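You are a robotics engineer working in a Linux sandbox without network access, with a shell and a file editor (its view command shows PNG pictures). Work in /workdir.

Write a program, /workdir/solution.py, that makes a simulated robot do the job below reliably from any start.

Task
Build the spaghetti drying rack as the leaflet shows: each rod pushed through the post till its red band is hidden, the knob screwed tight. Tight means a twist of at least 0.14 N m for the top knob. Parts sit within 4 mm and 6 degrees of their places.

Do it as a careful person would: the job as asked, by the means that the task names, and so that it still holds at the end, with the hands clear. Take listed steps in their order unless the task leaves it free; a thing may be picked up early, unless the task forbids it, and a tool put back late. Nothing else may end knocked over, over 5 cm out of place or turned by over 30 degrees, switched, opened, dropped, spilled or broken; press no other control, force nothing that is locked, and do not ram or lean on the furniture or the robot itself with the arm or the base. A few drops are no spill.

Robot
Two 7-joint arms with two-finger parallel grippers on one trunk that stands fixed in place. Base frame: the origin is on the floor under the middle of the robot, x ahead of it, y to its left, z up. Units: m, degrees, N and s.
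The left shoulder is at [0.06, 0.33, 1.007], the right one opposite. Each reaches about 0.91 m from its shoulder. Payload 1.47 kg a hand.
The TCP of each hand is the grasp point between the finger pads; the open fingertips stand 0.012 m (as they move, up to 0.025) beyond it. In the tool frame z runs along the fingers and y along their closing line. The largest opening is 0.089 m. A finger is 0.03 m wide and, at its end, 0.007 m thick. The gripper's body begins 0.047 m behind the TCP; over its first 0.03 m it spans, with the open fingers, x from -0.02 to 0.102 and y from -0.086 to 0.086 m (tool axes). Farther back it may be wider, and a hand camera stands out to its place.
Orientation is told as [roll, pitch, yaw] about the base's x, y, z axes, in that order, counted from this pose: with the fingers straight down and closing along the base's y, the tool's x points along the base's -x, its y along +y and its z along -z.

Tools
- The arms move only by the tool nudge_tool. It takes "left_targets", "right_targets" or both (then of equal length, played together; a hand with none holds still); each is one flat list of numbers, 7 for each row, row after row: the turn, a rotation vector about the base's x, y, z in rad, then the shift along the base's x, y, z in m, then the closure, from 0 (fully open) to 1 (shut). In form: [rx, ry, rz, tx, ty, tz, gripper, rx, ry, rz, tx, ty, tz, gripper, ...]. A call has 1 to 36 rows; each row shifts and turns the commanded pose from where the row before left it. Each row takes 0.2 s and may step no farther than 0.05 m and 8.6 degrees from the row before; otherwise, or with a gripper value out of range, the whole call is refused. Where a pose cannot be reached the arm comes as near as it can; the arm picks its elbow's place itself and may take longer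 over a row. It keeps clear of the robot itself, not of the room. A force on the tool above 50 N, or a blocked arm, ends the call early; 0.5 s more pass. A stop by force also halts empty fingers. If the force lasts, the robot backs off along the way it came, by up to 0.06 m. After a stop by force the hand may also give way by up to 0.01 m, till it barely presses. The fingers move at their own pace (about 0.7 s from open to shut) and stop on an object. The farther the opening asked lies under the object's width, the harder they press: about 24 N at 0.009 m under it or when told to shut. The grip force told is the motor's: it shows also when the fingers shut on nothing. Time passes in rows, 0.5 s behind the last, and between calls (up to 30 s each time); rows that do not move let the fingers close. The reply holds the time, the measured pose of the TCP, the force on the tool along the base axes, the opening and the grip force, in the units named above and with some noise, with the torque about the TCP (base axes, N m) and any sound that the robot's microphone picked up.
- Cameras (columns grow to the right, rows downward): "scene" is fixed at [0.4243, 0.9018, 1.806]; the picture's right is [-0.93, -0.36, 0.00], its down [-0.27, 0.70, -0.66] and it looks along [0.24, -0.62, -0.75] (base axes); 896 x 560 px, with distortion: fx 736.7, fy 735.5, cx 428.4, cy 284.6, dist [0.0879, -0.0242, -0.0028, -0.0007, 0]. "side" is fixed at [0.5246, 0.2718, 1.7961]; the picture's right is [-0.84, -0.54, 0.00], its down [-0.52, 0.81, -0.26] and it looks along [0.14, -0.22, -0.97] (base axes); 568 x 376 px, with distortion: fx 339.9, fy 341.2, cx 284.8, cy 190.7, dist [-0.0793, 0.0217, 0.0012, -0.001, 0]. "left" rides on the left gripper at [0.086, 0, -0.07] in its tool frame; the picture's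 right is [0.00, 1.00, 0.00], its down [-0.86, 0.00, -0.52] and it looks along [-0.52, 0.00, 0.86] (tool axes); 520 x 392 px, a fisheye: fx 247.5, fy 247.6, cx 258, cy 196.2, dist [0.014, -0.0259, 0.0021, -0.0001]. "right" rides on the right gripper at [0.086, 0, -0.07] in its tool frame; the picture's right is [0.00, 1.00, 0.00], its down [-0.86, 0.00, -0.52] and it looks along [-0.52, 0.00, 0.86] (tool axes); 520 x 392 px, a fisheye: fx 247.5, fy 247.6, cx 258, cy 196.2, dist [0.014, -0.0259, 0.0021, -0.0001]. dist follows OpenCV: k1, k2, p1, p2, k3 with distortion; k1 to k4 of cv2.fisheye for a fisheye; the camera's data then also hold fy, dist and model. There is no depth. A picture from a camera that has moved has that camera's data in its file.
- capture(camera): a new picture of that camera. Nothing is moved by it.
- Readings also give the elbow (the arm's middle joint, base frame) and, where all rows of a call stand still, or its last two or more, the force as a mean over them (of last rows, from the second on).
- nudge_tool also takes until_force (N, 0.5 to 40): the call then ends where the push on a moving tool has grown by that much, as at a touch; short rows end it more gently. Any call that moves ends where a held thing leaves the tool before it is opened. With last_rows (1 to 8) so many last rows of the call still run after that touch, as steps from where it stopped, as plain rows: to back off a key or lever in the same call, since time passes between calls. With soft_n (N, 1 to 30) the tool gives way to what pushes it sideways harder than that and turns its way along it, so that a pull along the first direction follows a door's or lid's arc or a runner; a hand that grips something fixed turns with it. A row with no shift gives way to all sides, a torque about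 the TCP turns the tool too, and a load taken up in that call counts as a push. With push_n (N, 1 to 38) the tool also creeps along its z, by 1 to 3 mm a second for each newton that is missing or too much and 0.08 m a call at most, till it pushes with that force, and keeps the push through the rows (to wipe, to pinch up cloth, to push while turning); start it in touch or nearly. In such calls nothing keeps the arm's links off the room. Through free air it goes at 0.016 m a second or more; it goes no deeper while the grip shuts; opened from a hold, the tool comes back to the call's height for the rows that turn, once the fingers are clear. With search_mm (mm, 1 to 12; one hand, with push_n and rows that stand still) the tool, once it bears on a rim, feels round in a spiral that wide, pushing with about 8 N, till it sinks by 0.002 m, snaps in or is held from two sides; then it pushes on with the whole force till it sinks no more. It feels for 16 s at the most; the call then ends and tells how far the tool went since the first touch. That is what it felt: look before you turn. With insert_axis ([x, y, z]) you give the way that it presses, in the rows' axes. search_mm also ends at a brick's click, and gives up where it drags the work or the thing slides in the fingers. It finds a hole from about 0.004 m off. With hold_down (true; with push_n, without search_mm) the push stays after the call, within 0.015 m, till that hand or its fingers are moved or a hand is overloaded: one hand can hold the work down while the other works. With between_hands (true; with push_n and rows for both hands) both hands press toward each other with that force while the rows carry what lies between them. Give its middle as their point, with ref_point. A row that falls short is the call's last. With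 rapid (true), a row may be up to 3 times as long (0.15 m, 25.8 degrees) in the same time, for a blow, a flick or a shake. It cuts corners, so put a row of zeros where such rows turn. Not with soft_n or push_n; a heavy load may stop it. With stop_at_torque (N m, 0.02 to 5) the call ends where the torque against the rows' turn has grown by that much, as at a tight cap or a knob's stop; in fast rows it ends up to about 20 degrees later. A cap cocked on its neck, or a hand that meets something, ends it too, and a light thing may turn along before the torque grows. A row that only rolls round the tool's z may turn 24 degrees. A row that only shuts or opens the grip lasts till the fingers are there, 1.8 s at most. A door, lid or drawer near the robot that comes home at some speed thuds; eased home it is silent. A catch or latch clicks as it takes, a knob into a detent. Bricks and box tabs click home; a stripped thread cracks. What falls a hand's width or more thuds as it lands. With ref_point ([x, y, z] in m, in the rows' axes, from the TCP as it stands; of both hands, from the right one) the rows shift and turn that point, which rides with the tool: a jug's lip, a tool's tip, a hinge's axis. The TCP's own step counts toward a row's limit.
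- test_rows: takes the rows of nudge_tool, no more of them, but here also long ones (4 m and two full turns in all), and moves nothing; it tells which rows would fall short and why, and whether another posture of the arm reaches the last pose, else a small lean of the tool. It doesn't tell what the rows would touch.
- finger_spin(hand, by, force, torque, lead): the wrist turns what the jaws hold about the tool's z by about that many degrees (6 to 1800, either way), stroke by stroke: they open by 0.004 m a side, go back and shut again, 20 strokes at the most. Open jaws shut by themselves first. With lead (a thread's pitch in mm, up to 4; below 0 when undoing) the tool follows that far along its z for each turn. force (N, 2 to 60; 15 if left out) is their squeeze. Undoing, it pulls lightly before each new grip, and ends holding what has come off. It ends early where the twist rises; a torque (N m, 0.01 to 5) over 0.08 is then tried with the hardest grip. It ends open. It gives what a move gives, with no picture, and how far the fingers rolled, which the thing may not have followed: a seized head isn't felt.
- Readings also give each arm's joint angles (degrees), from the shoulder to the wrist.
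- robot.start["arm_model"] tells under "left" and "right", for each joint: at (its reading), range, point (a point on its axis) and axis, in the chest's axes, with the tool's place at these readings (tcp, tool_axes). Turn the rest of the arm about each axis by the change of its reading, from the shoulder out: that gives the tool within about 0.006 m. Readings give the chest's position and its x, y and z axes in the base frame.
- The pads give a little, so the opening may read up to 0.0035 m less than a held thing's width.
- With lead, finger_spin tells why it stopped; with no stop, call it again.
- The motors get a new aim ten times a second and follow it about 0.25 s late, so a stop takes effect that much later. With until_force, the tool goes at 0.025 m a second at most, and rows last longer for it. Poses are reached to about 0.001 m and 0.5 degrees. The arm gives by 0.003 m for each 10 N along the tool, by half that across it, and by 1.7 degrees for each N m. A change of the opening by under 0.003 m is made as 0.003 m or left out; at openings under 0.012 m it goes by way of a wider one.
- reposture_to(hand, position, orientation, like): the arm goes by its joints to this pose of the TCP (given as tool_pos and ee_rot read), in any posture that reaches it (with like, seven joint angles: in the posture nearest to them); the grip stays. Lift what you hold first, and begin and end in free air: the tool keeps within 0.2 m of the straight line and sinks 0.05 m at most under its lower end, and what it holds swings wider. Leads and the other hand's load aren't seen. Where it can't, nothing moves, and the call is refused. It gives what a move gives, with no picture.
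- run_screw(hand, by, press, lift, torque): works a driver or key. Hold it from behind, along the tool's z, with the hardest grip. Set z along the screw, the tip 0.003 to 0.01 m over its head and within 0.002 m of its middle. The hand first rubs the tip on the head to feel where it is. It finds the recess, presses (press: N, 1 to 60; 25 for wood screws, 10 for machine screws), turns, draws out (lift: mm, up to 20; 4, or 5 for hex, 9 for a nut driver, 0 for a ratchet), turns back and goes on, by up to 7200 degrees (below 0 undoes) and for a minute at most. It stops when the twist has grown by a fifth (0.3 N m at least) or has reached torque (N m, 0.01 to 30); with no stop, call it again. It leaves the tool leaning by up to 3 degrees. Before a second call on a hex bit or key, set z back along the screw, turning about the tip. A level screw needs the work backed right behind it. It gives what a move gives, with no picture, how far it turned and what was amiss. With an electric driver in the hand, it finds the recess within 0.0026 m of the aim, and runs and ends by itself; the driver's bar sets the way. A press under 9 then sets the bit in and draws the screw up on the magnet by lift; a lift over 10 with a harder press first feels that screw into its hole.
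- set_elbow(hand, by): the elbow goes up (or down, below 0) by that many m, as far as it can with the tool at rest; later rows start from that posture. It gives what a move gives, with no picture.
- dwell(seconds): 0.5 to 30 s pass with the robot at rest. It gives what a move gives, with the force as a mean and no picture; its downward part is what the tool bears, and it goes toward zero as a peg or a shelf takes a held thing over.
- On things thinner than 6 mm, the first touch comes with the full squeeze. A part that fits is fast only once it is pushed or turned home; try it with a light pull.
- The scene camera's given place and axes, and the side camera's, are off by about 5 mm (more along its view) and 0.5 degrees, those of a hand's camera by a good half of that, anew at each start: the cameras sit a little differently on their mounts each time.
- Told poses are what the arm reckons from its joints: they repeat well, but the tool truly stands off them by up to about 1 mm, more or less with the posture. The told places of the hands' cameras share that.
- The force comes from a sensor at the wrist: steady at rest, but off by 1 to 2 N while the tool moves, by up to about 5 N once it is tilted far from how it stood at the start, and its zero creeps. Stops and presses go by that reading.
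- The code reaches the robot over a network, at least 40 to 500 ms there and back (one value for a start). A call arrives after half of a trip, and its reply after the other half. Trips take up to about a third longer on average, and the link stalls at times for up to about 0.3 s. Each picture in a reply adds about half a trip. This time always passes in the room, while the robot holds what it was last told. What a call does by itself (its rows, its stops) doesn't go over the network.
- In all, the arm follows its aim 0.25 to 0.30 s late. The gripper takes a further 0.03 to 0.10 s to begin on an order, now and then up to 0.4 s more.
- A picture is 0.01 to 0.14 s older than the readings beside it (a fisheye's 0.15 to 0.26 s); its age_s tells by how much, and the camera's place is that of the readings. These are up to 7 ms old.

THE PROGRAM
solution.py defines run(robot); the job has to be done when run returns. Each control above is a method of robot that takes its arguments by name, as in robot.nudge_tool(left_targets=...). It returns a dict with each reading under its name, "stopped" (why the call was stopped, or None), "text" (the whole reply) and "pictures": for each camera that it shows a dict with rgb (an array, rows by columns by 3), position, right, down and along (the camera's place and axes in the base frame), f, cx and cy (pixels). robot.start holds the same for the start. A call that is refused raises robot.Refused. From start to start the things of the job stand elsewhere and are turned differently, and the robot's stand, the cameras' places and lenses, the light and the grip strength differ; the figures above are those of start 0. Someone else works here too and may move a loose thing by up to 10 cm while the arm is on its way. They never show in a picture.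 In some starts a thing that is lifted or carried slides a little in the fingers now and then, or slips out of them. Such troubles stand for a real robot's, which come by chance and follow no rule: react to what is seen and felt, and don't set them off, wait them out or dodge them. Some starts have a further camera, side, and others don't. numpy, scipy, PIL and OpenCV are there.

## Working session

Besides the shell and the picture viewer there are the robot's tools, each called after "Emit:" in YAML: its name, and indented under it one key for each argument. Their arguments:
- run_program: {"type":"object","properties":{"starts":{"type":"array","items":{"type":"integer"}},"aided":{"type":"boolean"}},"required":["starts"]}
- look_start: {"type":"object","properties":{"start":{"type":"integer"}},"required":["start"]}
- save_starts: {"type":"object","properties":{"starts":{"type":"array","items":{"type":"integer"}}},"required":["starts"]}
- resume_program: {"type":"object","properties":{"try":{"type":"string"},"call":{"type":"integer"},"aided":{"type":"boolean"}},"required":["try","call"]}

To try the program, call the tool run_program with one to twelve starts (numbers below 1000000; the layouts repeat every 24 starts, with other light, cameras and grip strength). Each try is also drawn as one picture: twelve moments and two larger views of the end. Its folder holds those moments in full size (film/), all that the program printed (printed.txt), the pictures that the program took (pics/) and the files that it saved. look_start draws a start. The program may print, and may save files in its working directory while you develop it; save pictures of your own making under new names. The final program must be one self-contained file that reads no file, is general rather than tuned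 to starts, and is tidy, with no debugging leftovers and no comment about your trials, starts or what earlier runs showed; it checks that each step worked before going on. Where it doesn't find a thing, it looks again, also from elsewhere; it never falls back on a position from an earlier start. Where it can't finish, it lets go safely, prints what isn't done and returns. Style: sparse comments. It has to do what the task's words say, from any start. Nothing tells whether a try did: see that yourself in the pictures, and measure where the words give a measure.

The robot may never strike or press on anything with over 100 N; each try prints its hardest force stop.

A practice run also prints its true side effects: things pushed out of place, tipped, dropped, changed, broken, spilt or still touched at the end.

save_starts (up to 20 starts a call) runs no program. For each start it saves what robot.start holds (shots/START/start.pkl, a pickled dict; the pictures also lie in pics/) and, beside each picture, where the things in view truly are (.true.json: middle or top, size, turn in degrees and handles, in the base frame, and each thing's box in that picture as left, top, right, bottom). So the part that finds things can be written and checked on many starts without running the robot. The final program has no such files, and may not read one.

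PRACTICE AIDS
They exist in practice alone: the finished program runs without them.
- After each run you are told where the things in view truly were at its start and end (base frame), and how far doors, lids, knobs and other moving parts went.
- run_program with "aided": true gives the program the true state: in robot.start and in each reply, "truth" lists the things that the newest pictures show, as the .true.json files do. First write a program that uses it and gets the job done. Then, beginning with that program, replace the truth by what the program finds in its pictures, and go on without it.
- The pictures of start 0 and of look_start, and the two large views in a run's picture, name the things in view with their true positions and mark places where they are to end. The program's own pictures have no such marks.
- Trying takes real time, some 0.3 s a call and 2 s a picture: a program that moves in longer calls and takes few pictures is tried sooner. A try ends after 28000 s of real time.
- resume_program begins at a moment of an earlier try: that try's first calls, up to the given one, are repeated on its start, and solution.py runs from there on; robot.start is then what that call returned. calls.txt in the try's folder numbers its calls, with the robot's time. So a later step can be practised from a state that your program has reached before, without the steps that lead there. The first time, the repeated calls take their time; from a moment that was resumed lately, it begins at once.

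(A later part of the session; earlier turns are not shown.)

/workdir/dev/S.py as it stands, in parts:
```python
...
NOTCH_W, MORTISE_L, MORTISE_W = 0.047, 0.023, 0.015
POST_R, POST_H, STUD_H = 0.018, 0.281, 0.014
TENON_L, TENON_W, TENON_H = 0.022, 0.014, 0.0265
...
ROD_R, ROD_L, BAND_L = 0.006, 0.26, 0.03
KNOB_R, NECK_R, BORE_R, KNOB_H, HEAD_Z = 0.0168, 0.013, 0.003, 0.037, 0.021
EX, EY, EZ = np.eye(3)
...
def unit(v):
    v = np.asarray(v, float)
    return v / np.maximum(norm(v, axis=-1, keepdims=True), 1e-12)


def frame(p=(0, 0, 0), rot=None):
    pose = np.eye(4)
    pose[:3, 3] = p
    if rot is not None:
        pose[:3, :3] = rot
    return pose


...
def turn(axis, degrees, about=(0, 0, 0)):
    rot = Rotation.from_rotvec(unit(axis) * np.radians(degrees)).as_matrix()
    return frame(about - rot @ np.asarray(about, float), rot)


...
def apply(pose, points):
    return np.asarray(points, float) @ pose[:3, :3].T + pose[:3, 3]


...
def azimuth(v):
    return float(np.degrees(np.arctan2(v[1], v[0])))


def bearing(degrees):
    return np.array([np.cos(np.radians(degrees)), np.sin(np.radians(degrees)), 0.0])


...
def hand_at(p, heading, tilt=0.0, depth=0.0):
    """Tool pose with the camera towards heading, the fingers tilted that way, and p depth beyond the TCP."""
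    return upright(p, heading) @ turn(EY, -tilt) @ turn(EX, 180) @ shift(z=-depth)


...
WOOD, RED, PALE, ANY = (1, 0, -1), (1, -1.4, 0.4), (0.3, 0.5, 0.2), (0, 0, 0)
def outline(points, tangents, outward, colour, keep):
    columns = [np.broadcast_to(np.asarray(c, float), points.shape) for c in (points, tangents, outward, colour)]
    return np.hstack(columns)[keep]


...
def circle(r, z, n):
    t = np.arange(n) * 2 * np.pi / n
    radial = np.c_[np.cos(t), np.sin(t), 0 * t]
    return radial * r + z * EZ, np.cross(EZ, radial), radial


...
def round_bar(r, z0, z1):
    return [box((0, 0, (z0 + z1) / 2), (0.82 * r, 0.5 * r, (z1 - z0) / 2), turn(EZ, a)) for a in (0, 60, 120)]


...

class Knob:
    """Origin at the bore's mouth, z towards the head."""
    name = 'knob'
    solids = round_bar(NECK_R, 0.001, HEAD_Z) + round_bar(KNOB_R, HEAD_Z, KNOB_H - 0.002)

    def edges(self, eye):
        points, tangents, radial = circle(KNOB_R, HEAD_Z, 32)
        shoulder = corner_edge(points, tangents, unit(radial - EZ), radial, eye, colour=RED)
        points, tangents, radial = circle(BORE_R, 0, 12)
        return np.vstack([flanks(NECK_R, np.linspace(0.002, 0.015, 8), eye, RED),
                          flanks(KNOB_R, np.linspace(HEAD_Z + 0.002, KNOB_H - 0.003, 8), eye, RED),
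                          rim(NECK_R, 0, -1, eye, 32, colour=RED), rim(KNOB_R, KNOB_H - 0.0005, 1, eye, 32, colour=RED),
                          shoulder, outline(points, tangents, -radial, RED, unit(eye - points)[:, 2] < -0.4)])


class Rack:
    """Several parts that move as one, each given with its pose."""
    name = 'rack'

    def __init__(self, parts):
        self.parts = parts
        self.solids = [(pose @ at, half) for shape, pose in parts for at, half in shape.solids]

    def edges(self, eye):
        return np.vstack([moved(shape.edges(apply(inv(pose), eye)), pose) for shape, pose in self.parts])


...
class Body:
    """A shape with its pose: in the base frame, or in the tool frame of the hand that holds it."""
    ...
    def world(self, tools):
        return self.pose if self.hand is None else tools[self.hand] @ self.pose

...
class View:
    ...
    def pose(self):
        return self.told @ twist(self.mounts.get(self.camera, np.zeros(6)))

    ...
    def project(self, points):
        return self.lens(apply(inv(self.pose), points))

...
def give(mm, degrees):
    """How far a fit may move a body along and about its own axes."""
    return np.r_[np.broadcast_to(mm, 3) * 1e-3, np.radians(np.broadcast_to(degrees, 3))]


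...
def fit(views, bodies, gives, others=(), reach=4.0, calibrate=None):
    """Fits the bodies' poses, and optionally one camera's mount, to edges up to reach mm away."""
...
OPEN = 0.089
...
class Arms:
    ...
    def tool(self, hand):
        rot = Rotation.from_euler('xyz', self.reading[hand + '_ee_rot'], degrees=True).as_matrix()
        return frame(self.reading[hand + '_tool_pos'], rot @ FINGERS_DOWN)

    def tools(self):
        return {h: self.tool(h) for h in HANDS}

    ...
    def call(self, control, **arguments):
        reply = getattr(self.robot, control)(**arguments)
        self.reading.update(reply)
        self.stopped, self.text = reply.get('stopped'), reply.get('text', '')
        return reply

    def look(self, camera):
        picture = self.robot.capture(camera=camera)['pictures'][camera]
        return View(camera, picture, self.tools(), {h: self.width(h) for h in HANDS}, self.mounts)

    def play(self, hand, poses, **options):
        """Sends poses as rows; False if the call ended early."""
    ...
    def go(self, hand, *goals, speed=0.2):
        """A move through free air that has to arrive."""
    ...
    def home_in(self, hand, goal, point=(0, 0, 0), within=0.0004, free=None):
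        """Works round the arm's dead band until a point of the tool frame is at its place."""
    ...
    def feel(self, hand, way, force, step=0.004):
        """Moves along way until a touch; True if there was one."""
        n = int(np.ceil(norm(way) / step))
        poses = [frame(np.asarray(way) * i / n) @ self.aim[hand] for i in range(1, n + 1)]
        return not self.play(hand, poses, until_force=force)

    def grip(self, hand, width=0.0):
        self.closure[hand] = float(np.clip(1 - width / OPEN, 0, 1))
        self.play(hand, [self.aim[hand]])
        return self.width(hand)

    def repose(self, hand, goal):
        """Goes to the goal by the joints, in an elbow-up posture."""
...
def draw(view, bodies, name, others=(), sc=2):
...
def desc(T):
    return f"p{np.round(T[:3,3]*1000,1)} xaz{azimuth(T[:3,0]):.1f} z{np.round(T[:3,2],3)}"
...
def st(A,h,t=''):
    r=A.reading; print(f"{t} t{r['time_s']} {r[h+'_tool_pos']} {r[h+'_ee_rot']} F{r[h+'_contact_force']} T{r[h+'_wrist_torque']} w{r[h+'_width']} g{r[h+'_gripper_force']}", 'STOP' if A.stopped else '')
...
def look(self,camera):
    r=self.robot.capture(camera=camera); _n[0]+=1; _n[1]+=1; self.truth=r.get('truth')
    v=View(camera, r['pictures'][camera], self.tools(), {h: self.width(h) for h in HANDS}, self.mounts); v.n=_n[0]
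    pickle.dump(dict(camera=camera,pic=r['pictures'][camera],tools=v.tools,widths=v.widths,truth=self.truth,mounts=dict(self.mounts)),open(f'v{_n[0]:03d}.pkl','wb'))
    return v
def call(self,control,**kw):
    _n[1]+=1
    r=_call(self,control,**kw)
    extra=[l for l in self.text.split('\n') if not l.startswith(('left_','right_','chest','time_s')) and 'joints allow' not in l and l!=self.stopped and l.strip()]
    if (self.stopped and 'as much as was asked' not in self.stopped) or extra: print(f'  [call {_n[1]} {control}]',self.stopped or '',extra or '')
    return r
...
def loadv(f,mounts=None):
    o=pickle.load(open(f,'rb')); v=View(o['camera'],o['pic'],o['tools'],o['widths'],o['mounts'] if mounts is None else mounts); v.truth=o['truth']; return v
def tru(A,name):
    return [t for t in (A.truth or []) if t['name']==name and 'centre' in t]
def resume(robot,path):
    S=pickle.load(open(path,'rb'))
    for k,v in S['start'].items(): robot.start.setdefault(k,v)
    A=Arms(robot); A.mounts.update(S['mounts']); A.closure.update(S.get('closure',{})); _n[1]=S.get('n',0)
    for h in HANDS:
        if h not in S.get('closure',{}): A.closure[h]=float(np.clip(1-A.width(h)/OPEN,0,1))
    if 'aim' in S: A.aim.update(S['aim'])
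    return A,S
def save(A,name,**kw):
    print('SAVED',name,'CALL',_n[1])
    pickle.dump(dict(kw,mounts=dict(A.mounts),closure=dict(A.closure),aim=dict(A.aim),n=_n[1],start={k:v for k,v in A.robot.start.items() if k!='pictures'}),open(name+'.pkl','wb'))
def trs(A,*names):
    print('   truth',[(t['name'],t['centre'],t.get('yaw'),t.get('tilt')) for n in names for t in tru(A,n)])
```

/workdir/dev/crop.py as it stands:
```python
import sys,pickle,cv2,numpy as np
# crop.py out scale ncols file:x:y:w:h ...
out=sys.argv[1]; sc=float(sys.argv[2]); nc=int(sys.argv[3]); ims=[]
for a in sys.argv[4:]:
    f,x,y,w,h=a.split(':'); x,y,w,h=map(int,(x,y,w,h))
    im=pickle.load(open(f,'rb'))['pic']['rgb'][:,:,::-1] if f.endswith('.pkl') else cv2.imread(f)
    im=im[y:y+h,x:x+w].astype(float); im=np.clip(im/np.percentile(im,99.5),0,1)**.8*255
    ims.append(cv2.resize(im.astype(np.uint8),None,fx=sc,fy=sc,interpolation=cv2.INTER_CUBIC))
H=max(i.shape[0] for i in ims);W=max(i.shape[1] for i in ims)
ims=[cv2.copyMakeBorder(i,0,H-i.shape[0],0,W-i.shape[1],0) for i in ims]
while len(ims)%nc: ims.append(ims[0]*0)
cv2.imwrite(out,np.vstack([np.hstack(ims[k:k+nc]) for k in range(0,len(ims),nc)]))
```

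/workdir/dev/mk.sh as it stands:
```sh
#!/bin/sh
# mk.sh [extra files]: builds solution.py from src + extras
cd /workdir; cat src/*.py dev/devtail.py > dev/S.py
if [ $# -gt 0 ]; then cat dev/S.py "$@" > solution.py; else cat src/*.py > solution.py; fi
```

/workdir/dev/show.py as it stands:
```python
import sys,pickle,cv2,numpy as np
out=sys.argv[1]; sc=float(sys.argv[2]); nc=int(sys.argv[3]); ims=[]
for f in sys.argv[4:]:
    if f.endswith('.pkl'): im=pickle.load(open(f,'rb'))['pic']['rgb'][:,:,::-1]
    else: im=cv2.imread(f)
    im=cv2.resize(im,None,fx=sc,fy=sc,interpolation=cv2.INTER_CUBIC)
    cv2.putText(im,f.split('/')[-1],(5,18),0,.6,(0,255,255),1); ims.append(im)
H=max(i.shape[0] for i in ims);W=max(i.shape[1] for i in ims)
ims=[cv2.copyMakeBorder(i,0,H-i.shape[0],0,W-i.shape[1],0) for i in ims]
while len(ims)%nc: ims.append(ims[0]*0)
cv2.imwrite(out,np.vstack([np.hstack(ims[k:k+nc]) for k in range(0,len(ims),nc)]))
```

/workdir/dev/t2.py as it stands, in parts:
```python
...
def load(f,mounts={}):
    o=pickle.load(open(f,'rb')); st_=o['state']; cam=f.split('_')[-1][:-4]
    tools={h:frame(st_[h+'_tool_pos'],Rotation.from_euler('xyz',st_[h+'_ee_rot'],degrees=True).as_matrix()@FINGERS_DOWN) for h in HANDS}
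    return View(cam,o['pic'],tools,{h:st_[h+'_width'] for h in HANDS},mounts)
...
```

Emit:
resume_program:
  try: "012_start46"
  call: 121
  aided: true

```text
start 46: the program ran to its end; ended at 271 s after 41 calls; force stops 0; side effects: drier knob is still touched; picture: runs/014_start46/film.png
truly, at the start (base frame, m): lower foot middle [0.715, 0.098, 0.754], turned -90.0 degrees; upper foot middle [0.732, 0.325, 0.762], turned 0.0 degrees; rack post middle [0.701, 0.421, 0.766], turned -90.0 degrees; drying rod middle [0.707, -0.115, 0.766], turned -18.0 degrees; drying rod middle [0.698, -0.143, 0.766], turned -18.0 degrees; drying rod middle [0.689, -0.17, 0.766], turned -18.0 degrees; drying rod middle [0.68, -0.198, 0.766], turned -18.0 degrees; drying rod middle [0.671, -0.227, 0.766], turned -18.0 degrees; drying rod middle [0.662, -0.253, 0.766], turned -18.0 degrees; drying rod middle [0.653, -0.28, 0.766], turned -18.0 degrees; drying rod middle [0.644, -0.309, 0.766], turned -18.0 degrees; drying rod middle [0.635, -0.336, 0.766], turned -18.0 degrees; top knob middle [0.555, 0.357, 0.766], turned 123.0 degrees
truly, at the end (base frame, m): lower foot middle [0.606, 0.104, 0.754], turned 171.0 degrees; upper foot middle [0.606, 0.104, 0.754], turned -99.0 degrees; rack post middle [0.606, 0.104, 0.903], turned 170.0 degrees; drying rod middle [0.606, 0.103, 0.866], turned 89.0 degrees; drying rod middle [0.699, -0.142, 0.766], turned -18.0 degrees; drying rod middle [0.694, -0.171, 0.766], turned -18.0 degrees; drying rod middle [0.688, -0.201, 0.766], turned -18.0 degrees; drying rod middle [0.671, -0.226, 0.766], turned -18.0 degrees; drying rod middle [0.663, -0.252, 0.766], turned -18.0 degrees; drying rod middle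 [0.654, -0.28, 0.766], turned -18.0 degrees; drying rod middle [0.644, -0.308, 0.766], turned -18.0 degrees; drying rod middle [0.636, -0.335, 0.766], turned -18.0 degrees; top knob middle [0.604, 0.102, 1.094], turned 120.0 degrees; rod board middle [0.672, -0.225, 0.753], turned -108.0 degrees
193] [  -0.     0.1 -144.8]mm [ 0.1 -0.2  0.2]deg L [-0.1  0.1  0.5]
feel False t222.4 [0.6042, -0.1104, 0.8839] [-0.1, 56.5, -90.8] F[-0.1, -0.4, 0.0] T[-0.04, -0.03, -0.04] w0.0115 g28.1 
     tip [-0.3251  0.0433 -6.4507] [   0.2    0.5 -136.4]mm [ 0.2 -0.2  0.2]deg L [-0.1  0.1  0.2]
feel False t224.5 [0.6047, -0.0989, 0.8836] [-0.2, 56.6, -90.8] F[-0.2, -0.3, 0.3] T[-0.01, -0.02, -0.02] w0.0115 g28.1 
     tip [-0.3382  0.1428  5.1856] [   0.     0.3 -124.8]mm [ 0.1 -0.2  0.2]deg L [-0.1  0.3  0.5]
feel False t227.3 [0.6047, -0.0788, 0.8832] [-0.1, 56.6, -90.8] F[-0.2, -0.2, 0.2] T[-0.01, -0.03, -0.04] w0.0115 g27.6 
     tip [-0.6391 -0.3666 25.2811] [  -0.1   -0.2 -104.7]mm [ 0.1 -0.2  0.2]deg L [-0.3  0.1  0.2]
feel False t231.0 [0.604, -0.0488, 0.8837] [-0.1, 56.6, -90.8] F[0.1, -0.2, 0.2] T[0.01, -0.04, -0.07] w0.0115 g28.3 
     tip [ 0.236  -0.0272 55.2788] [  0.8   0.2 -74.7]mm [ 0.1 -0.2  0.2]deg L [-0.3  0.4  0.1]
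feel False t234.6 [0.6043, -0.019, 0.8833] [-0.1, 56.6, -90.8] F[0.1, -0.3, 0.2] T[0.02, -0.03, -0.09] w0.0115 g28.1 
     tip [ 0.1108 -0.5878 84.9774] [  0.7  -0.4 -45. ]mm [ 0.1 -0.2  0.2]deg L [-0.2  0.2  0.3]
feel False t238.2 [0.6042, 0.0109, 0.8832] [-0.1, 56.6, -90.8] F[0.5, -0.5, 0.2] T[0.01, -0.03, -0.08] w0.0115 g28.4 
     tip [  0.3869  -0.8494 114.9754] [  1.   -0.6 -15. ]mm [ 0.1 -0.2  0.2]deg L [-0.6  0.2  0.2]
feel False t240.5 [0.6044, 0.0249, 0.8835] [0.0, 56.6, -90.8] F[1.0, -0.5, 0.4] T[-0.03, -0.05, -0.13] w0.0115 g27.9 
     tip [  0.1734  -0.6254 128.9764] [ 0.7 -0.4 -1. ]mm [ 0.1 -0.2  0.1]deg L [-0.6  0.2  0.3]
   truth [('rack post', [0.606, 0.104, 0.904], 170.0, 0)]
[{'name': 'drying rod', 'centre': [0.606, 0.103, 0.866], 'size': [0.26, 0.012, 0.012], 'yaw': 89.0, 'tilt': 11, 'foot_top_z': [0.857, 0.875]}]
   truth [('rack post', [0.606, 0.104, 0.904], 170.0, 0)]
[{'name': 'drying rod', 'centre': [0.606, 0.103, 0.866], 'size': [0.26, 0.012, 0.012], 'yaw': 89.0, 'tilt': 11, 'foot_top_z': [0.858, 0.873]}]
p[556.6 355.9 746.8] xaz0.0 z[ 0. -0.  1.] 0.5474380450811427
grip t262.6 [0.5566, 0.3558, 0.7868] [-0.1, -0.1, 180.0] F[-0.3, 0.1, 0.4] T[-0.02, -0.06, 0.01] w0.0336 g28.0 
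[-3.3 -0.3 -3.3]mm [ 0.5  1.6 -0. ]deg 0.5446391383212061
over t270.7 [0.6065, 0.1023, 1.1136] [-0.2, -0.1, 180.0] F[-0.3, 0.2, 0.1] T[-0.02, -0.05, -0.01] w0.0336 g27.5 
[17.1, 29.2, 9.8, 53.3, -4.9, 98.0, 24.9]
   truth [('rack post', [0.606, 0.104, 0.903], 170.0, 0), ('top knob', [0.604, 0.102, 1.094], 120.0, 0)]
SAVED s6 CALL 162
```

```bash
cd /workdir && head -12 runs/014_start46/printed.txt; python3 dev/show.py dev/v/a.png 0.45 3 runs/014_start46/d{2,4,5,6,7,8}.png
```

```text
{'name': 'rack post', 'centre': [0.606, 0.104, 0.903], 'size': [0.036, 0.036, 0.323], 'yaw': 170.0, 'tilt': 0, 'foot_top_z': [0.742, 1.065]}
{'name': 'rack post', 'centre': [0.606, 0.104, 0.904], 'size': [0.036, 0.036, 0.323], 'yaw': 170.0, 'tilt': 0, 'foot_top_z': [0.742, 1.065]}
 t208.4 [0.6058, 0.1041, 1.0552] [-0.4, 0.0, -89.6] F[-0.4, 0.0, 0.4] T[-0.01, -0.08, -0.01] w0.036 g27.9 
p[ 606.8 -152.1  883.7] xaz90.0 z[-0.     0.832 -0.555]
[-22.2, 68.1, 43.1, 56.5, -161.5, -65.8, 79.9]
p[606.4 104.  767.8] xaz170.2 z[-0.003  0.001  1.   ] 0.6129588883219863 p[606.4 104.5 739.5] xaz171.1 z[ 0. -0.  1.] 0.9470682328970161 0.7941381631872249 [-1.6 -0.4 -0.8]mm [-0. -0. -0.]deg
p[606.9 104.  768.2] xaz169.7 z[-0.002 -0.005  1.   ] 0.606231652977851 p[606.6 104.5 739.4] xaz170.9 z[-0. -0.  1.] 0.9474871795330768 0.7193908154541946 [-1.4 -0.5 -0.7]mm [0.1 0.1 0. ]deg
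aimed t219.2 [0.6039, -0.1264, 0.8835] [-0.1, 56.6, -90.8] F[-0.1, -0.3, 0.0] T[0.02, -0.02, -0.04] w0.0115 g27.9 
     tip [ -0.1185   0.0915 -22.321 ] [   0.4    0.3 -152.3]mm [ 0.1 -0.2  0.2]deg L [0.1 0.2 0.4]
feel False t220.8 [0.6044, -0.1189, 0.8833] [-0.1, 56.6, -90.8] F[-0.2, -0.3, 0.2] T[0.0, -0.03, -0.05] w0.0115 g27.9 
     tip [ -0.5742  -0.1498 -14.8193] [  -0.     0.1 -144.8]mm [ 0.1 -0.2  0.2]deg L [-0.1  0.1  0.5]
feel False t222.4 [0.6042, -0.1104, 0.8839] [-0.1, 56.5, -90.8] F[-0.1, -0.4, 0.0] T[-0.04, -0.03, -0.04] w0.0115 g28.1 
```

View /workdir/dev/v/a.png

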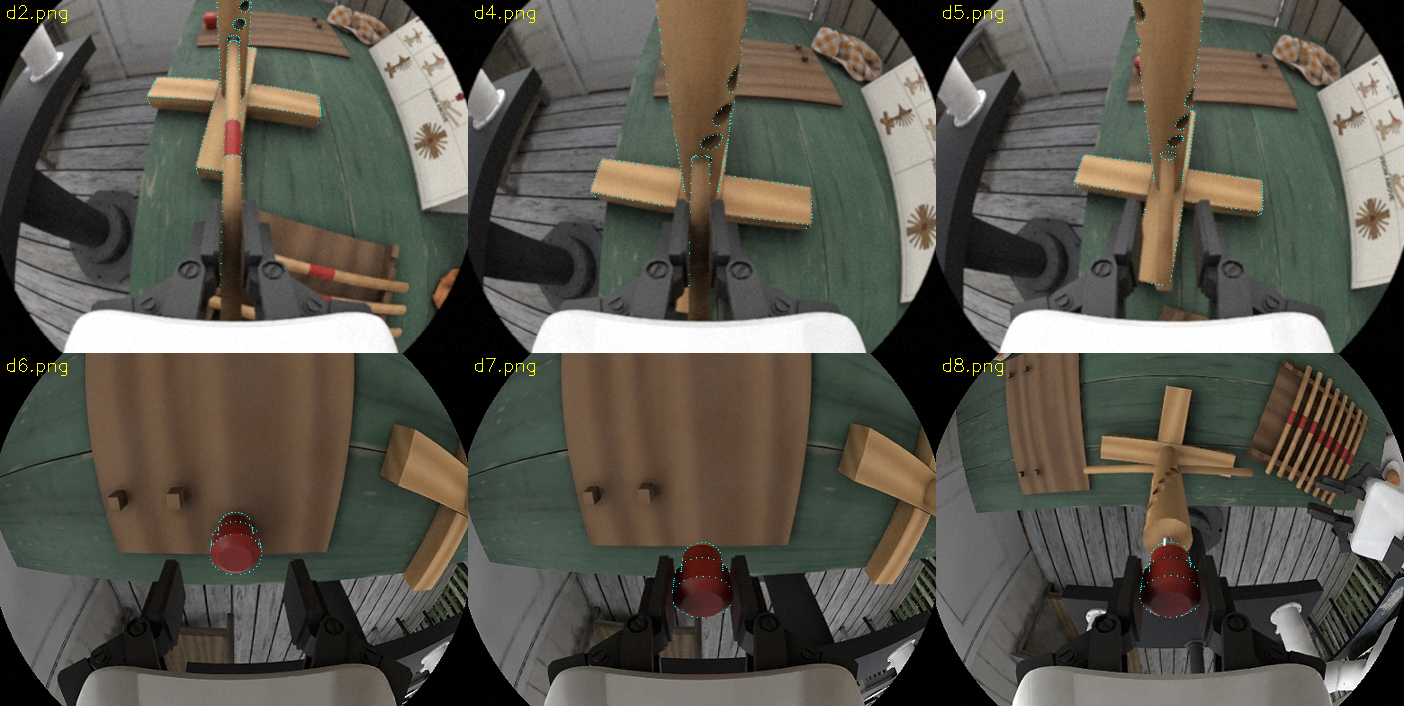

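```bash
cd /workdir && cat > dev/x6.py <<'EOF'

def run(robot):
    A,S=resume(robot,'/workdir/runs/014_start46/s6.pkl'); L,Rr='left','right'
    def ck(t=''):
        v=A.look(Rr); st(A,L,t); trs(A,'rack post','top knob'); return v
    v=A.look(L); p=np.array(tru(A,'rack post')[0]['centre']); k=np.array(tru(A,'top knob')[0]['centre']); print(p,k)
    A.repose(Rr,hand_at((p[0],p[1]-.17,1.0),90,100)); ck('start')
    d=p-k; d[2]=-.008
    g=frame(d)@A.tool(L); A.go(L,g,speed=.05); A.home_in(L,g,free=EZ); ck('aimed')
    print(A.feel(L,(0,0,-.02),4,.002)); ck('touch')
    save(A,'s7')
    for i in range(4):
        A.call('finger_spin',hand=L,by=360,lead=1.0,torque=.2); ck(f'spin{i}'); print(A.reading['left_joint angles'])
EOF
sh dev/mk.sh dev/x6.py
```

```text
(no output)
```

Emit:
resume_program:
  try: "014_start46"
  call: 162
  aided: true

```text
start 46: the program ran to its end; ended at 386 s after 15 calls; force stops 0; side effects: none; picture: runs/015_start46/film.png
truly, at the start (base frame, m): lower foot middle [0.715, 0.098, 0.754], turned -90.0 degrees; upper foot middle [0.732, 0.325, 0.762], turned 0.0 degrees; rack post middle [0.701, 0.421, 0.766], turned -90.0 degrees; drying rod middle [0.707, -0.115, 0.766], turned -18.0 degrees; drying rod middle [0.698, -0.143, 0.766], turned -18.0 degrees; drying rod middle [0.689, -0.17, 0.766], turned -18.0 degrees; drying rod middle [0.68, -0.198, 0.766], turned -18.0 degrees; drying rod middle [0.671, -0.227, 0.766], turned -18.0 degrees; drying rod middle [0.662, -0.253, 0.766], turned -18.0 degrees; drying rod middle [0.653, -0.28, 0.766], turned -18.0 degrees; drying rod middle [0.644, -0.309, 0.766], turned -18.0 degrees; drying rod middle [0.635, -0.336, 0.766], turned -18.0 degrees;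 top knob middle [0.555, 0.357, 0.766], turned 123.0 degrees
truly, at the end (base frame, m): lower foot middle [0.606, 0.104, 0.754], turned 171.0 degrees; upper foot middle [0.606, 0.104, 0.754], turned -99.0 degrees; rack post middle [0.606, 0.104, 0.903], turned 169.0 degrees; drying rod middle [0.606, 0.103, 0.866], turned 89.0 degrees; drying rod middle [0.699, -0.142, 0.766], turned -18.0 degrees; drying rod middle [0.694, -0.171, 0.766], turned -18.0 degrees; drying rod middle [0.688, -0.201, 0.766], turned -18.0 degrees; drying rod middle [0.671, -0.226, 0.766], turned -18.0 degrees; drying rod middle [0.663, -0.252, 0.766], turned -18.0 degrees; drying rod middle [0.654, -0.28, 0.766], turned -18.0 degrees; drying rod middle [0.644, -0.308, 0.766], turned -18.0 degrees; drying rod middle [0.636, -0.335, 0.766], turned -18.0 degrees; top knob middle [0.606, 0.104, 1.074], turned 123.0 degrees; rod board middle [0.672, -0.225, 0.753], turned -108.0 degrees; post board middle [0.7, 0.369, 0.751], turned -90.0 degrees
[0.606 0.104 0.903] [0.604 0.102 1.094]
start t278.1 [0.6062, 0.1025, 1.1136] [-0.2, -0.1, 180.0] F[-0.3, 0.0, 0.4] T[0.0, -0.04, 0.0] w0.0336 g27.8 
   truth [('rack post', [0.606, 0.104, 0.903], 170.0, 0), ('top knob', [0.604, 0.103, 1.094], 123.0, 0)]
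aimed t279.6 [0.6084, 0.1042, 1.1056] [-0.2, -0.1, 180.0] F[-0.4, 0.1, 0.2] T[-0.01, -0.06, 0.02] w0.0336 g27.6 
   truth [('rack post', [0.606, 0.104, 0.903], 170.0, 0), ('top knob', [0.606, 0.104, 1.086], 123.0, 0)]
True
touch t281.8 [0.6081, 0.1041, 1.0977] [-0.1, -0.1, 180.0] F[-0.2, 0.1, 0.9] T[-0.09, -0.06, -0.01] w0.0336 g27.5 STOP
   truth [('rack post', [0.606, 0.104, 0.903], 171.0, 0), ('top knob', [0.606, 0.104, 1.078], 123.0, 0)]
SAVED s7 CALL 169
  [call 170 finger_spin]  ['fingers rolled: 360.0', 'strokes: 3']
spin0 t301.3 [0.6079, 0.1043, 1.0972] [-0.2, 0.2, -0.1] F[-0.3, 0.0, 0.2] T[0.0, -0.06, 0.0] w0.0492 g0.1 
   truth [('rack post', [0.606, 0.104, 0.903], 170.0, 0), ('top knob', [0.606, 0.104, 1.077], 123.0, 0)]
[2.0, 30.3, 33.8, 58.5, -16.1, 95.5, -149.6]
  [call 172 finger_spin]  ['fingers rolled: 360.0', 'strokes: 3']
spin1 t329.7 [0.6069, 0.1053, 1.0961] [0.0, -0.1, -0.2] F[-0.5, -0.1, 0.6] T[0.01, -0.07, 0.01] w0.0504 g0.0 
   truth [('rack post', [0.606, 0.104, 0.903], 170.0, 0), ('top knob', [0.606, 0.104, 1.076], 123.0, 0)]
[2.8, 29.1, 31.7, 60.0, -14.9, 94.4, -150.3]
  [call 174 finger_spin]  ['fingers rolled: 360.0', 'strokes: 3']
spin2 t357.8 [0.6063, 0.1058, 1.0955] [-0.2, -0.2, -0.2] F[-0.4, -0.2, 0.3] T[0.03, -0.08, -0.01] w0.0504 g0.1 
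   truth [('rack post', [0.606, 0.104, 0.903], 170.0, 0), ('top knob', [0.606, 0.104, 1.075], 123.0, 0)]
[3.0, 28.4, 30.7, 61.0, -14.0, 93.7, -150.6]
  [call 176 finger_spin]  ['fingers rolled: 360.0', 'strokes: 3']
spin3 t386.2 [0.6046, 0.1053, 1.094] [-0.5, -0.4, -0.3] F[-0.4, 0.2, 0.4] T[-0.03, -0.06, -0.01] w0.0504 g0.0 
   truth [('rack post', [0.606, 0.104, 0.903], 169.0, 0), ('top knob', [0.606, 0.104, 1.074], 123.0, 0)]
[2.8, 27.4, 30.2, 62.6, -13.2, 92.6, -150.9]
```

```bash
cd /workdir && cat > dev/x7.py <<'EOF'

def run(robot):
    A,S=resume(robot,'/workdir/runs/015_start46/s7.pkl'); L,Rr='left','right'; _n[1]=177; A.aim=A.tools(); A.closure[L]=1-.05/OPEN
    def ck(t=''):
        v=A.look(Rr); st(A,L,t); trs(A,'rack post','top knob','lower foot'); return v
    ck()
    for i in range(6):
        k=np.array(tru(A,'top knob')[0]['centre']); g=frame(k+(0.0015,0,.0195),A.tool(L)[:3,:3]); A.aim=A.tools(); A.go(L,g)
        A.call('finger_spin',hand=L,by=720,lead=1.0,torque=.2); ck(f'spin{i}')
        if 'rolled: 720' not in A.text: break
    print(A.text)
    v=A.look(L); draw(v,[],'d1.png'); v=A.look(Rr); draw(v,[],'d2.png')
    A.aim=A.tools(); A.grip(L); g=A.aim[L]; st(A,L,'grip')
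    g=g@turn(EZ,0)
    print(A.reading['left_joint angles'])
    for i in range(1,9):
        A.play(L,[g@turn(EZ,1.5*i)]*3); st(A,L,f'tw{1.5*i}')
    ck()
    A.play(L,[A.tool(L)]*3); A.grip(L,.06); ck()
EOF
sh dev/mk.sh dev/x7.py
```

```text
(no output)
```

Emit:
resume_program:
  try: "015_start46"
  call: 177
  aided: true

```text
start 46: the program ran to its end; ended at 461 s after 19 calls; force stops 0; side effects: none; picture: runs/016_start46/film.png
truly, at the start (base frame, m): lower foot middle [0.715, 0.098, 0.754], turned -90.0 degrees; upper foot middle [0.732, 0.325, 0.762], turned 0.0 degrees; rack post middle [0.701, 0.421, 0.766], turned -90.0 degrees; drying rod middle [0.707, -0.115, 0.766], turned -18.0 degrees; drying rod middle [0.698, -0.143, 0.766], turned -18.0 degrees; drying rod middle [0.689, -0.17, 0.766], turned -18.0 degrees; drying rod middle [0.68, -0.198, 0.766], turned -18.0 degrees; drying rod middle [0.671, -0.227, 0.766], turned -18.0 degrees; drying rod middle [0.662, -0.253, 0.766], turned -18.0 degrees; drying rod middle [0.653, -0.28, 0.766], turned -18.0 degrees; drying rod middle [0.644, -0.309, 0.766], turned -18.0 degrees; drying rod middle [0.635, -0.336, 0.766], turned -18.0 degrees; top knob middle [0.555, 0.357, 0.766], turned 123.0 degrees
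truly, at the end (base frame, m): lower foot middle [0.605, 0.105, 0.754], turned 153.0 degrees; upper foot middle [0.605, 0.105, 0.754], turned -116.0 degrees; rack post middle [0.605, 0.105, 0.903], turned 152.0 degrees; drying rod middle [0.605, 0.104, 0.866], turned 72.0 degrees; drying rod middle [0.699, -0.142, 0.766], turned -18.0 degrees; drying rod middle [0.694, -0.171, 0.766], turned -18.0 degrees; drying rod middle [0.688, -0.201, 0.766], turned -18.0 degrees; drying rod middle [0.671, -0.226, 0.766], turned -18.0 degrees; drying rod middle [0.663, -0.252, 0.766], turned -18.0 degrees; drying rod middle [0.654, -0.28, 0.766], turned -18.0 degrees; drying rod middle [0.644, -0.308, 0.766], turned -18.0 degrees; drying rod middle [0.636, -0.335, 0.766], turned -18.0 degrees; top knob middle [0.605, 0.105, 1.072], turned 104.0 degrees; rod board middle [0.672, -0.225, 0.753], turned -108.0 degrees; post board middle [0.7, 0.369, 0.751], turned -90.0 degrees
05, 0.105, 1.072], 115.0, 0), ('lower foot', [0.605, 0.105, 0.754], 158.0, 0)]
time_s: 446.5
left_tool_pos: [0.6071, 0.1063, 1.0914]
left_ee_rot: [0.7, 0.4, 51.3]
left_contact_force: [-0.3, 0.1, 0.2]
left_mean force: [-0.35, 0.0, 0.28]
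left_wrist_torque: [-0.03, -0.05, 0.0]
left_width: 0.0499
left_gripper_force: 0.0
left_joint angles: [8.4, 28.6, 22.2, 59.5, -10.2, 94.5, -101.2]
left_elbow: [0.238, 0.284, 1.241]
right_tool_pos: [0.6064, -0.0659, 1.0001]
right_ee_rot: [179.4, 80.2, 89.5]
right_contact_force: [-0.3, -0.1, 0.8]
right_mean force: [-0.27, -0.08, 0.73]
right_wrist_torque: [-0.04, 0.0, -0.07]
right_width: 0.0295
right_gripper_force: 0.2
right_joint angles: [-0.8, 34.8, 2.6, 103.4, 96.3, 95.4, -138.1]
right_elbow: [0.2703, -0.331, 1.2179]
chest position: [-0.0, 0.0001, 1.0071]
chest axes: [[1.0, 0.0, 0.0], [0.0, 1.0, 0.0], [0.0, 0.0, 1.0]]
fingers rolled: 673.0
strokes: 6
stopped: the twist at the wrist rose to the torque asked for
grip t448.6 [0.607, 0.1064, 1.0915] [0.7, 0.4, 51.3] F[-0.6, 0.0, 0.3] T[-0.01, -0.08, 0.0] w0.0336 g27.8 
[8.4, 28.5, 22.2, 59.5, -10.2, 94.5, -101.2]
tw1.5 t449.8 [0.6071, 0.1065, 1.0915] [0.7, 0.4, 50.0] F[-0.4, 0.2, 0.1] T[-0.03, -0.09, 0.14] w0.0336 g27.5 
tw3.0 t451.0 [0.6071, 0.1065, 1.0915] [0.7, 0.4, 48.7] F[-0.4, -0.3, 0.3] T[0.03, -0.07, 0.24] w0.0336 g27.7 
tw4.5 t452.3 [0.6072, 0.1065, 1.0915] [0.7, 0.4, 47.1] F[-0.5, -0.1, 0.4] T[0.01, -0.09, 0.22] w0.0336 g27.7 
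tw6.0 t453.5 [0.6072, 0.1065, 1.0915] [0.7, 0.4, 45.7] F[-0.2, -0.1, 0.4] T[0.0, -0.05, 0.21] w0.0336 g27.4 
tw7.5 t454.7 [0.6072, 0.1065, 1.0915] [0.7, 0.4, 44.3] F[-0.4, 0.0, 0.4] T[0.0, -0.08, 0.22] w0.0336 g27.4 
tw9.0 t456.0 [0.6072, 0.1065, 1.0915] [0.7, 0.4, 42.9] F[-0.3, -0.2, 0.4] T[-0.01, -0.05, 0.2] w0.0336 g27.9 
tw10.5 t457.2 [0.6072, 0.1064, 1.0915] [0.7, 0.4, 41.2] F[-0.4, -0.2, 0.4] T[0.01, -0.05, 0.23] w0.0336 g27.6 
tw12.0 t458.4 [0.6072, 0.1064, 1.0915] [0.7, 0.4, 39.9] F[-0.3, -0.1, 0.4] T[0.01, -0.05, 0.22] w0.0336 g27.6 
 t458.4 [0.6072, 0.1064, 1.0915] [0.7, 0.4, 39.9] F[-0.3, -0.1, 0.4] T[0.01, -0.05, 0.22] w0.0336 g27.6 
   truth [('rack post', [0.605, 0.105, 0.903], 152.0, 0), ('top knob', [0.605, 0.105, 1.072], 104.0, 0), ('lower foot', [0.605, 0.105, 0.754], 153.0, 0)]
 t460.8 [0.6071, 0.1064, 1.0915] [0.7, 0.4, 40.0] F[-0.4, 0.1, 0.3] T[-0.02, -0.07, 0.0] w0.06 g0.0 
   truth [('rack post', [0.605, 0.105, 0.903], 152.0, 0), ('top knob', [0.605, 0.105, 1.072], 104.0, 0), ('lower foot', [0.605, 0.105, 0.754], 153.0, 0)]
```

```bash
cd /workdir && head -12 runs/016_start46/printed.txt; python3 dev/crop.py dev/v/a.png 1.2 2 runs/016_start46/d1.png:300:300:450:450 runs/016_start46/d2.png:350:100:350:450
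```

```text
 t385.1 [0.6082, 0.1081, 1.0944] [-0.2, 0.0, -0.1] F[-0.4, 0.0, 0.5] T[0.0, -0.06, 0.0] w0.0504 g0.0 
   truth [('rack post', [0.606, 0.104, 0.903], 170.0, 0), ('top knob', [0.606, 0.104, 1.074], 124.0, 0), ('lower foot', [0.606, 0.104, 0.754], 170.0, 0)]
  [call 180 finger_spin] the twist at the wrist rose to the torque asked for ['fingers rolled: 673.0', 'strokes: 6', 'stopped: the twist at the wrist rose to the torque asked for']
spin0 t446.5 [0.6071, 0.1063, 1.0914] [0.7, 0.4, 51.3] F[-0.3, 0.1, 0.2] T[-0.03, -0.05, 0.0] w0.0499 g0.0 STOP
   truth [('rack post', [0.605, 0.105, 0.903], 157.0, 0), ('top knob', [0.605, 0.105, 1.072], 115.0, 0), ('lower foot', [0.605, 0.105, 0.754], 158.0, 0)]
time_s: 446.5
left_tool_pos: [0.6071, 0.1063, 1.0914]
left_ee_rot: [0.7, 0.4, 51.3]
left_contact_force: [-0.3, 0.1, 0.2]
left_mean force: [-0.35, 0.0, 0.28]
left_wrist_torque: [-0.03, -0.05, 0.0]
left_width: 0.0499
```

View /workdir/dev/v/a.png

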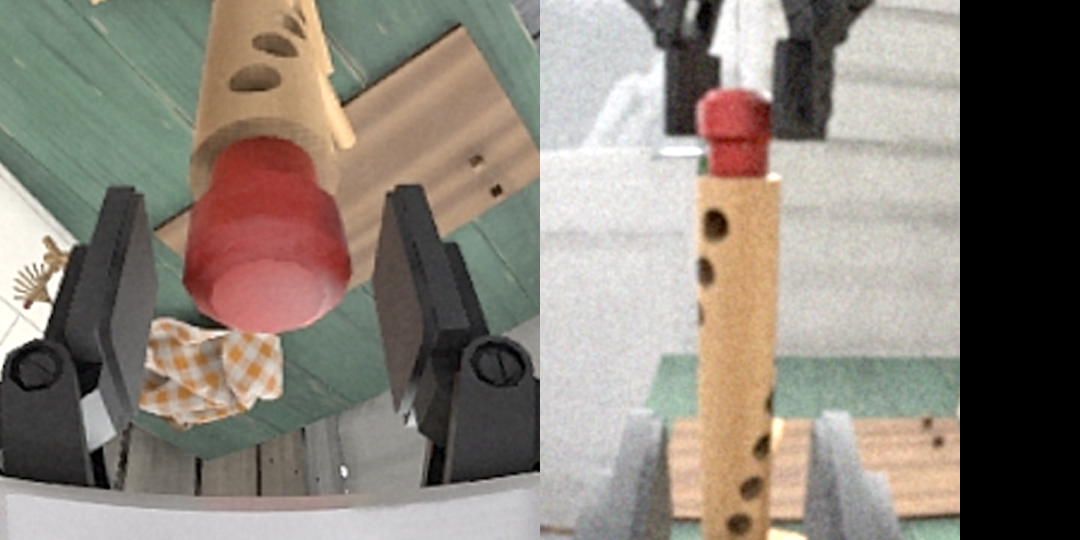

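```bash
cd /workdir && cat > dev/t6.py <<'EOF'
import sys; sys.path.insert(0,'/workdir/dev')
from S import *
def rect(v,origin,u,w,size,res=0.0001):
    a,b=np.meshgrid(np.arange(-size[0],size[0],res),np.arange(size[1],-size[1],-res))
    P=origin+a[...,None]*u+b[...,None]*w
    px=v.project(P.reshape(-1,3)).reshape(*a.shape,2).astype(np.float32)
    im=cv2.remap(v.rgb[:,:,::-1],px[...,0],px[...,1],cv2.INTER_CUBIC).astype(float); im=(np.clip(im/np.percentile(im,99),0,1)**.8*255).astype(np.uint8)
    for k in range(-8,9):
        y=int(size[1]/res-k*.005/res); cv2.line(im,(0,y),(25 if k%2==0 else 12,y),(0,255,255),1); cv2.line(im,(im.shape[1]-25,y),(im.shape[1],y),(0,255,255),1)
        x=int(size[0]/res+k*.005/res); cv2.line(im,(x,0),(x,15),(0,255,255),1)
    return im
ims=[]
for f in ('015_start46/v002','015_start46/v004','016_start46/v004'):
    v=loadv(f'/workdir/runs/{f}.pkl'); print(v.camera,v.pose[:3,3],[(t['name'],t['centre'],t['foot_top_z']) for t in v.truth if t['name'] in('rack post','top knob')])
    ims.append(rect(v,np.array([.606,.104,1.06]),EX,EZ,(.025,.04)))
cv2.imwrite('dev/v/a.png',cv2.resize(np.hstack(ims),None,fx=.85,fy=.85))
EOF
python3 dev/t6.py
```

```text
right [ 0.6072 -0.1512  1.0712] [('rack post', [0.606, 0.104, 0.903], [0.742, 1.065]), ('top knob', [0.604, 0.103, 1.094], [1.075, 1.112])]
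right [ 0.6072 -0.1513  1.0711] [('rack post', [0.606, 0.104, 0.903], [0.742, 1.065]), ('top knob', [0.606, 0.104, 1.078], [1.059, 1.096])]
right [ 0.6073 -0.1509  1.0717] [('rack post', [0.605, 0.105, 0.903], [0.742, 1.065]), ('top knob', [0.605, 0.105, 1.072], [1.053, 1.09])]
```

View /workdir/dev/v/a.png

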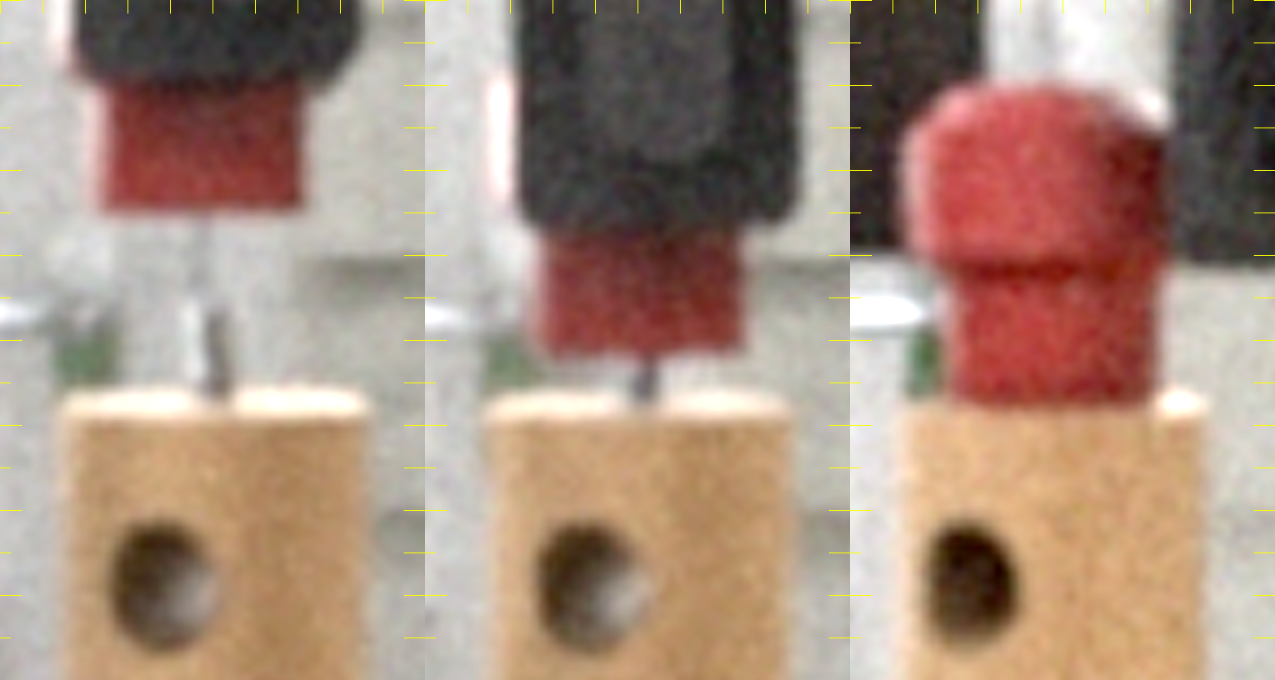

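```bash
cd /workdir
python3 - <<'EOF'
s=open('src/a_geom.py').read()
s=s.replace("POST_R, POST_H, STUD_H = 0.018, 0.281, 0.014","POST_R, POST_H, STUD_H = 0.018, 0.285, 0.012")
s=s.replace("KNOB_R, NECK_R, BORE_R, KNOB_H, HEAD_Z = 0.0168, 0.013, 0.003, 0.037, 0.021","KNOB_R, BORE_R, KNOB_H = 0.0168, 0.003, 0.037\nKNOB_PROFILE = [(0.0125, 0.0), (0.0125, 0.015), (KNOB_R, 0.019), (KNOB_R, 0.032), (0.012, KNOB_H)]")
open('src/a_geom.py','w').write(s)
s=open('src/b_shapes.py').read()
i=s.index("class Knob:"); j=s.index("class Rack:")
s=s[:i]+'''class Knob:
    """Origin at the bore's mouth, z towards the head."""
    name = 'knob'
    solids = round_bar(0.0125, 0.001, KNOB_H - 0.001) + round_bar(KNOB_R, 0.02, 0.031)

    def edges(self, eye):
        profile = np.array([(0, 0)] + KNOB_PROFILE + [(0, KNOB_H)])
        runs = unit(np.diff(profile, axis=0))
        points, tangents, radial = circle(BORE_R, 0, 12)
        edges = [outline(points, tangents, -radial, RED, unit(eye - points)[:, 2] < -0.4)]
        for (r, z), (r2, z2), before, after in zip(profile[1:], profile[2:], runs, runs[1:]):
            if before[0] * after[1] > before[1] * after[0]:
                points, tangents, radial = circle(r, z, 40)
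                n1, n2 = (run[1] * radial - run[0] * EZ for run in (before, after))
                f1, f2 = ((unit(eye - points) * n).sum(1) for n in (n1, n2))
                edges.append(outline(points, tangents, n1 + n2, RED, f1 * f2 < 0))
            level = (r + after[0] * (eye[2] - z) / max(after[1], 1e-9)) / max(norm(eye[:2]), 1e-9)
            for s in (-1, 1) * bool(abs(level) < 0.9):
                side = bearing(azimuth(eye) + s * np.degrees(np.arccos(level)))
                points = np.linspace(r * side + z * EZ, r2 * side + z2 * EZ, int((z2 - z) / 0.002) + 2)[1:-1]
                edges.append(outline(points, after[0] * side + after[1] * EZ, side, RED, slice(None)))
        return np.vstack(edges)


'''+s[j:]
open('src/b_shapes.py','w').write(s)
EOF
cat > dev/t7.py <<'EOF'
import sys; sys.path.insert(0,'/workdir/dev')
import S
from t2 import *
import glob
m24={'left':np.array([-2.47,1.94,2.11,.06,.02,2.85])/1000}
sets=[]
sets.append(([load(f'/workdir/runs/005_start24/{n}.pkl',m24) for n in ('k0_left','k1_left')],frame((.5425,.2134,.778))@turn(EX,180),None))
fs=sorted(glob.glob('/workdir/runs/014_start46/v*.pkl')); vs=[loadv(f) for f in fs]
sets.append((vs[-4:-2],frame((.555,.357,.748)),None))
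v=vs[-2]; sets.append(([v,vs[-1]],inv(v.tools['left'])@frame((*v.tools['left'][:2,3]-(.002,0),v.tools['left'][2,3]-.039)),'left'))
sets.append(([loadv(f'/workdir/runs/016_start46/v00{i}.pkl') for i in (3,4)],frame((.605,.105,1.053)),None))
def ev(show=False):
    tot=0; ims=[]
    for vs,p,h in sets:
        K=Body(Knob(),p,h); fit(vs,[K],[give(3,(1,1,.1))],reach=3); tot+=K.score
        if show:
            print(desc(K.world(vs[0].tools)),K.score,K.seen)
            for v in vs:
                im=draw(v,[K],None,sc=4); c=v.project(apply(K.world(v.tools),(0,0,.018)))*4
                ims.append(cv2.getRectSubPix(im,(330,400),tuple(c.astype(float))))
    if show: cv2.imwrite('dev/v/a.png',np.vstack([np.hstack(ims[:4]),np.hstack(ims[4:])]))
    return tot
par=np.array([.0125,.015,.0168,.019,.032,.012])
def setp(p): S.KNOB_PROFILE[:]=[(p[0],0),(p[0],p[1]),(p[2],p[3]),(p[2],p[4]),(p[5],.037)]
best=ev()
for step in (.001,.0005,.00025):
  for it in range(2):
    for i in range(6):
        for sg in (1,-1):
            q=par.copy(); q[i]+=sg*step; setp(q); e=ev()
            if e>best: best,par=e,q
setp(par); print(par,best); ev(True)
EOF
sh dev/mk.sh; python3 dev/t7.py
```

```text
[0.0128 0.0135 0.0168 0.019  0.0325 0.012 ] 3.1257527083224144
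p[542.9 213.3 778.5] xaz-0.0 z[ 0.008  0.001 -1.   ] 0.8718796431387552 165
p[555.2 356.1 746.9] xaz0.0 z[-0. -0.  1.] 0.8012471586667284 161
p[555.1 355.5 797.7] xaz-0.0 z[0.002 0.001 1.   ] 0.699594189334222 162
p[ 605.8  104.2 1052.6] xaz0.0 z[-0.002  0.     1.   ] 0.7530317171827087 142
```

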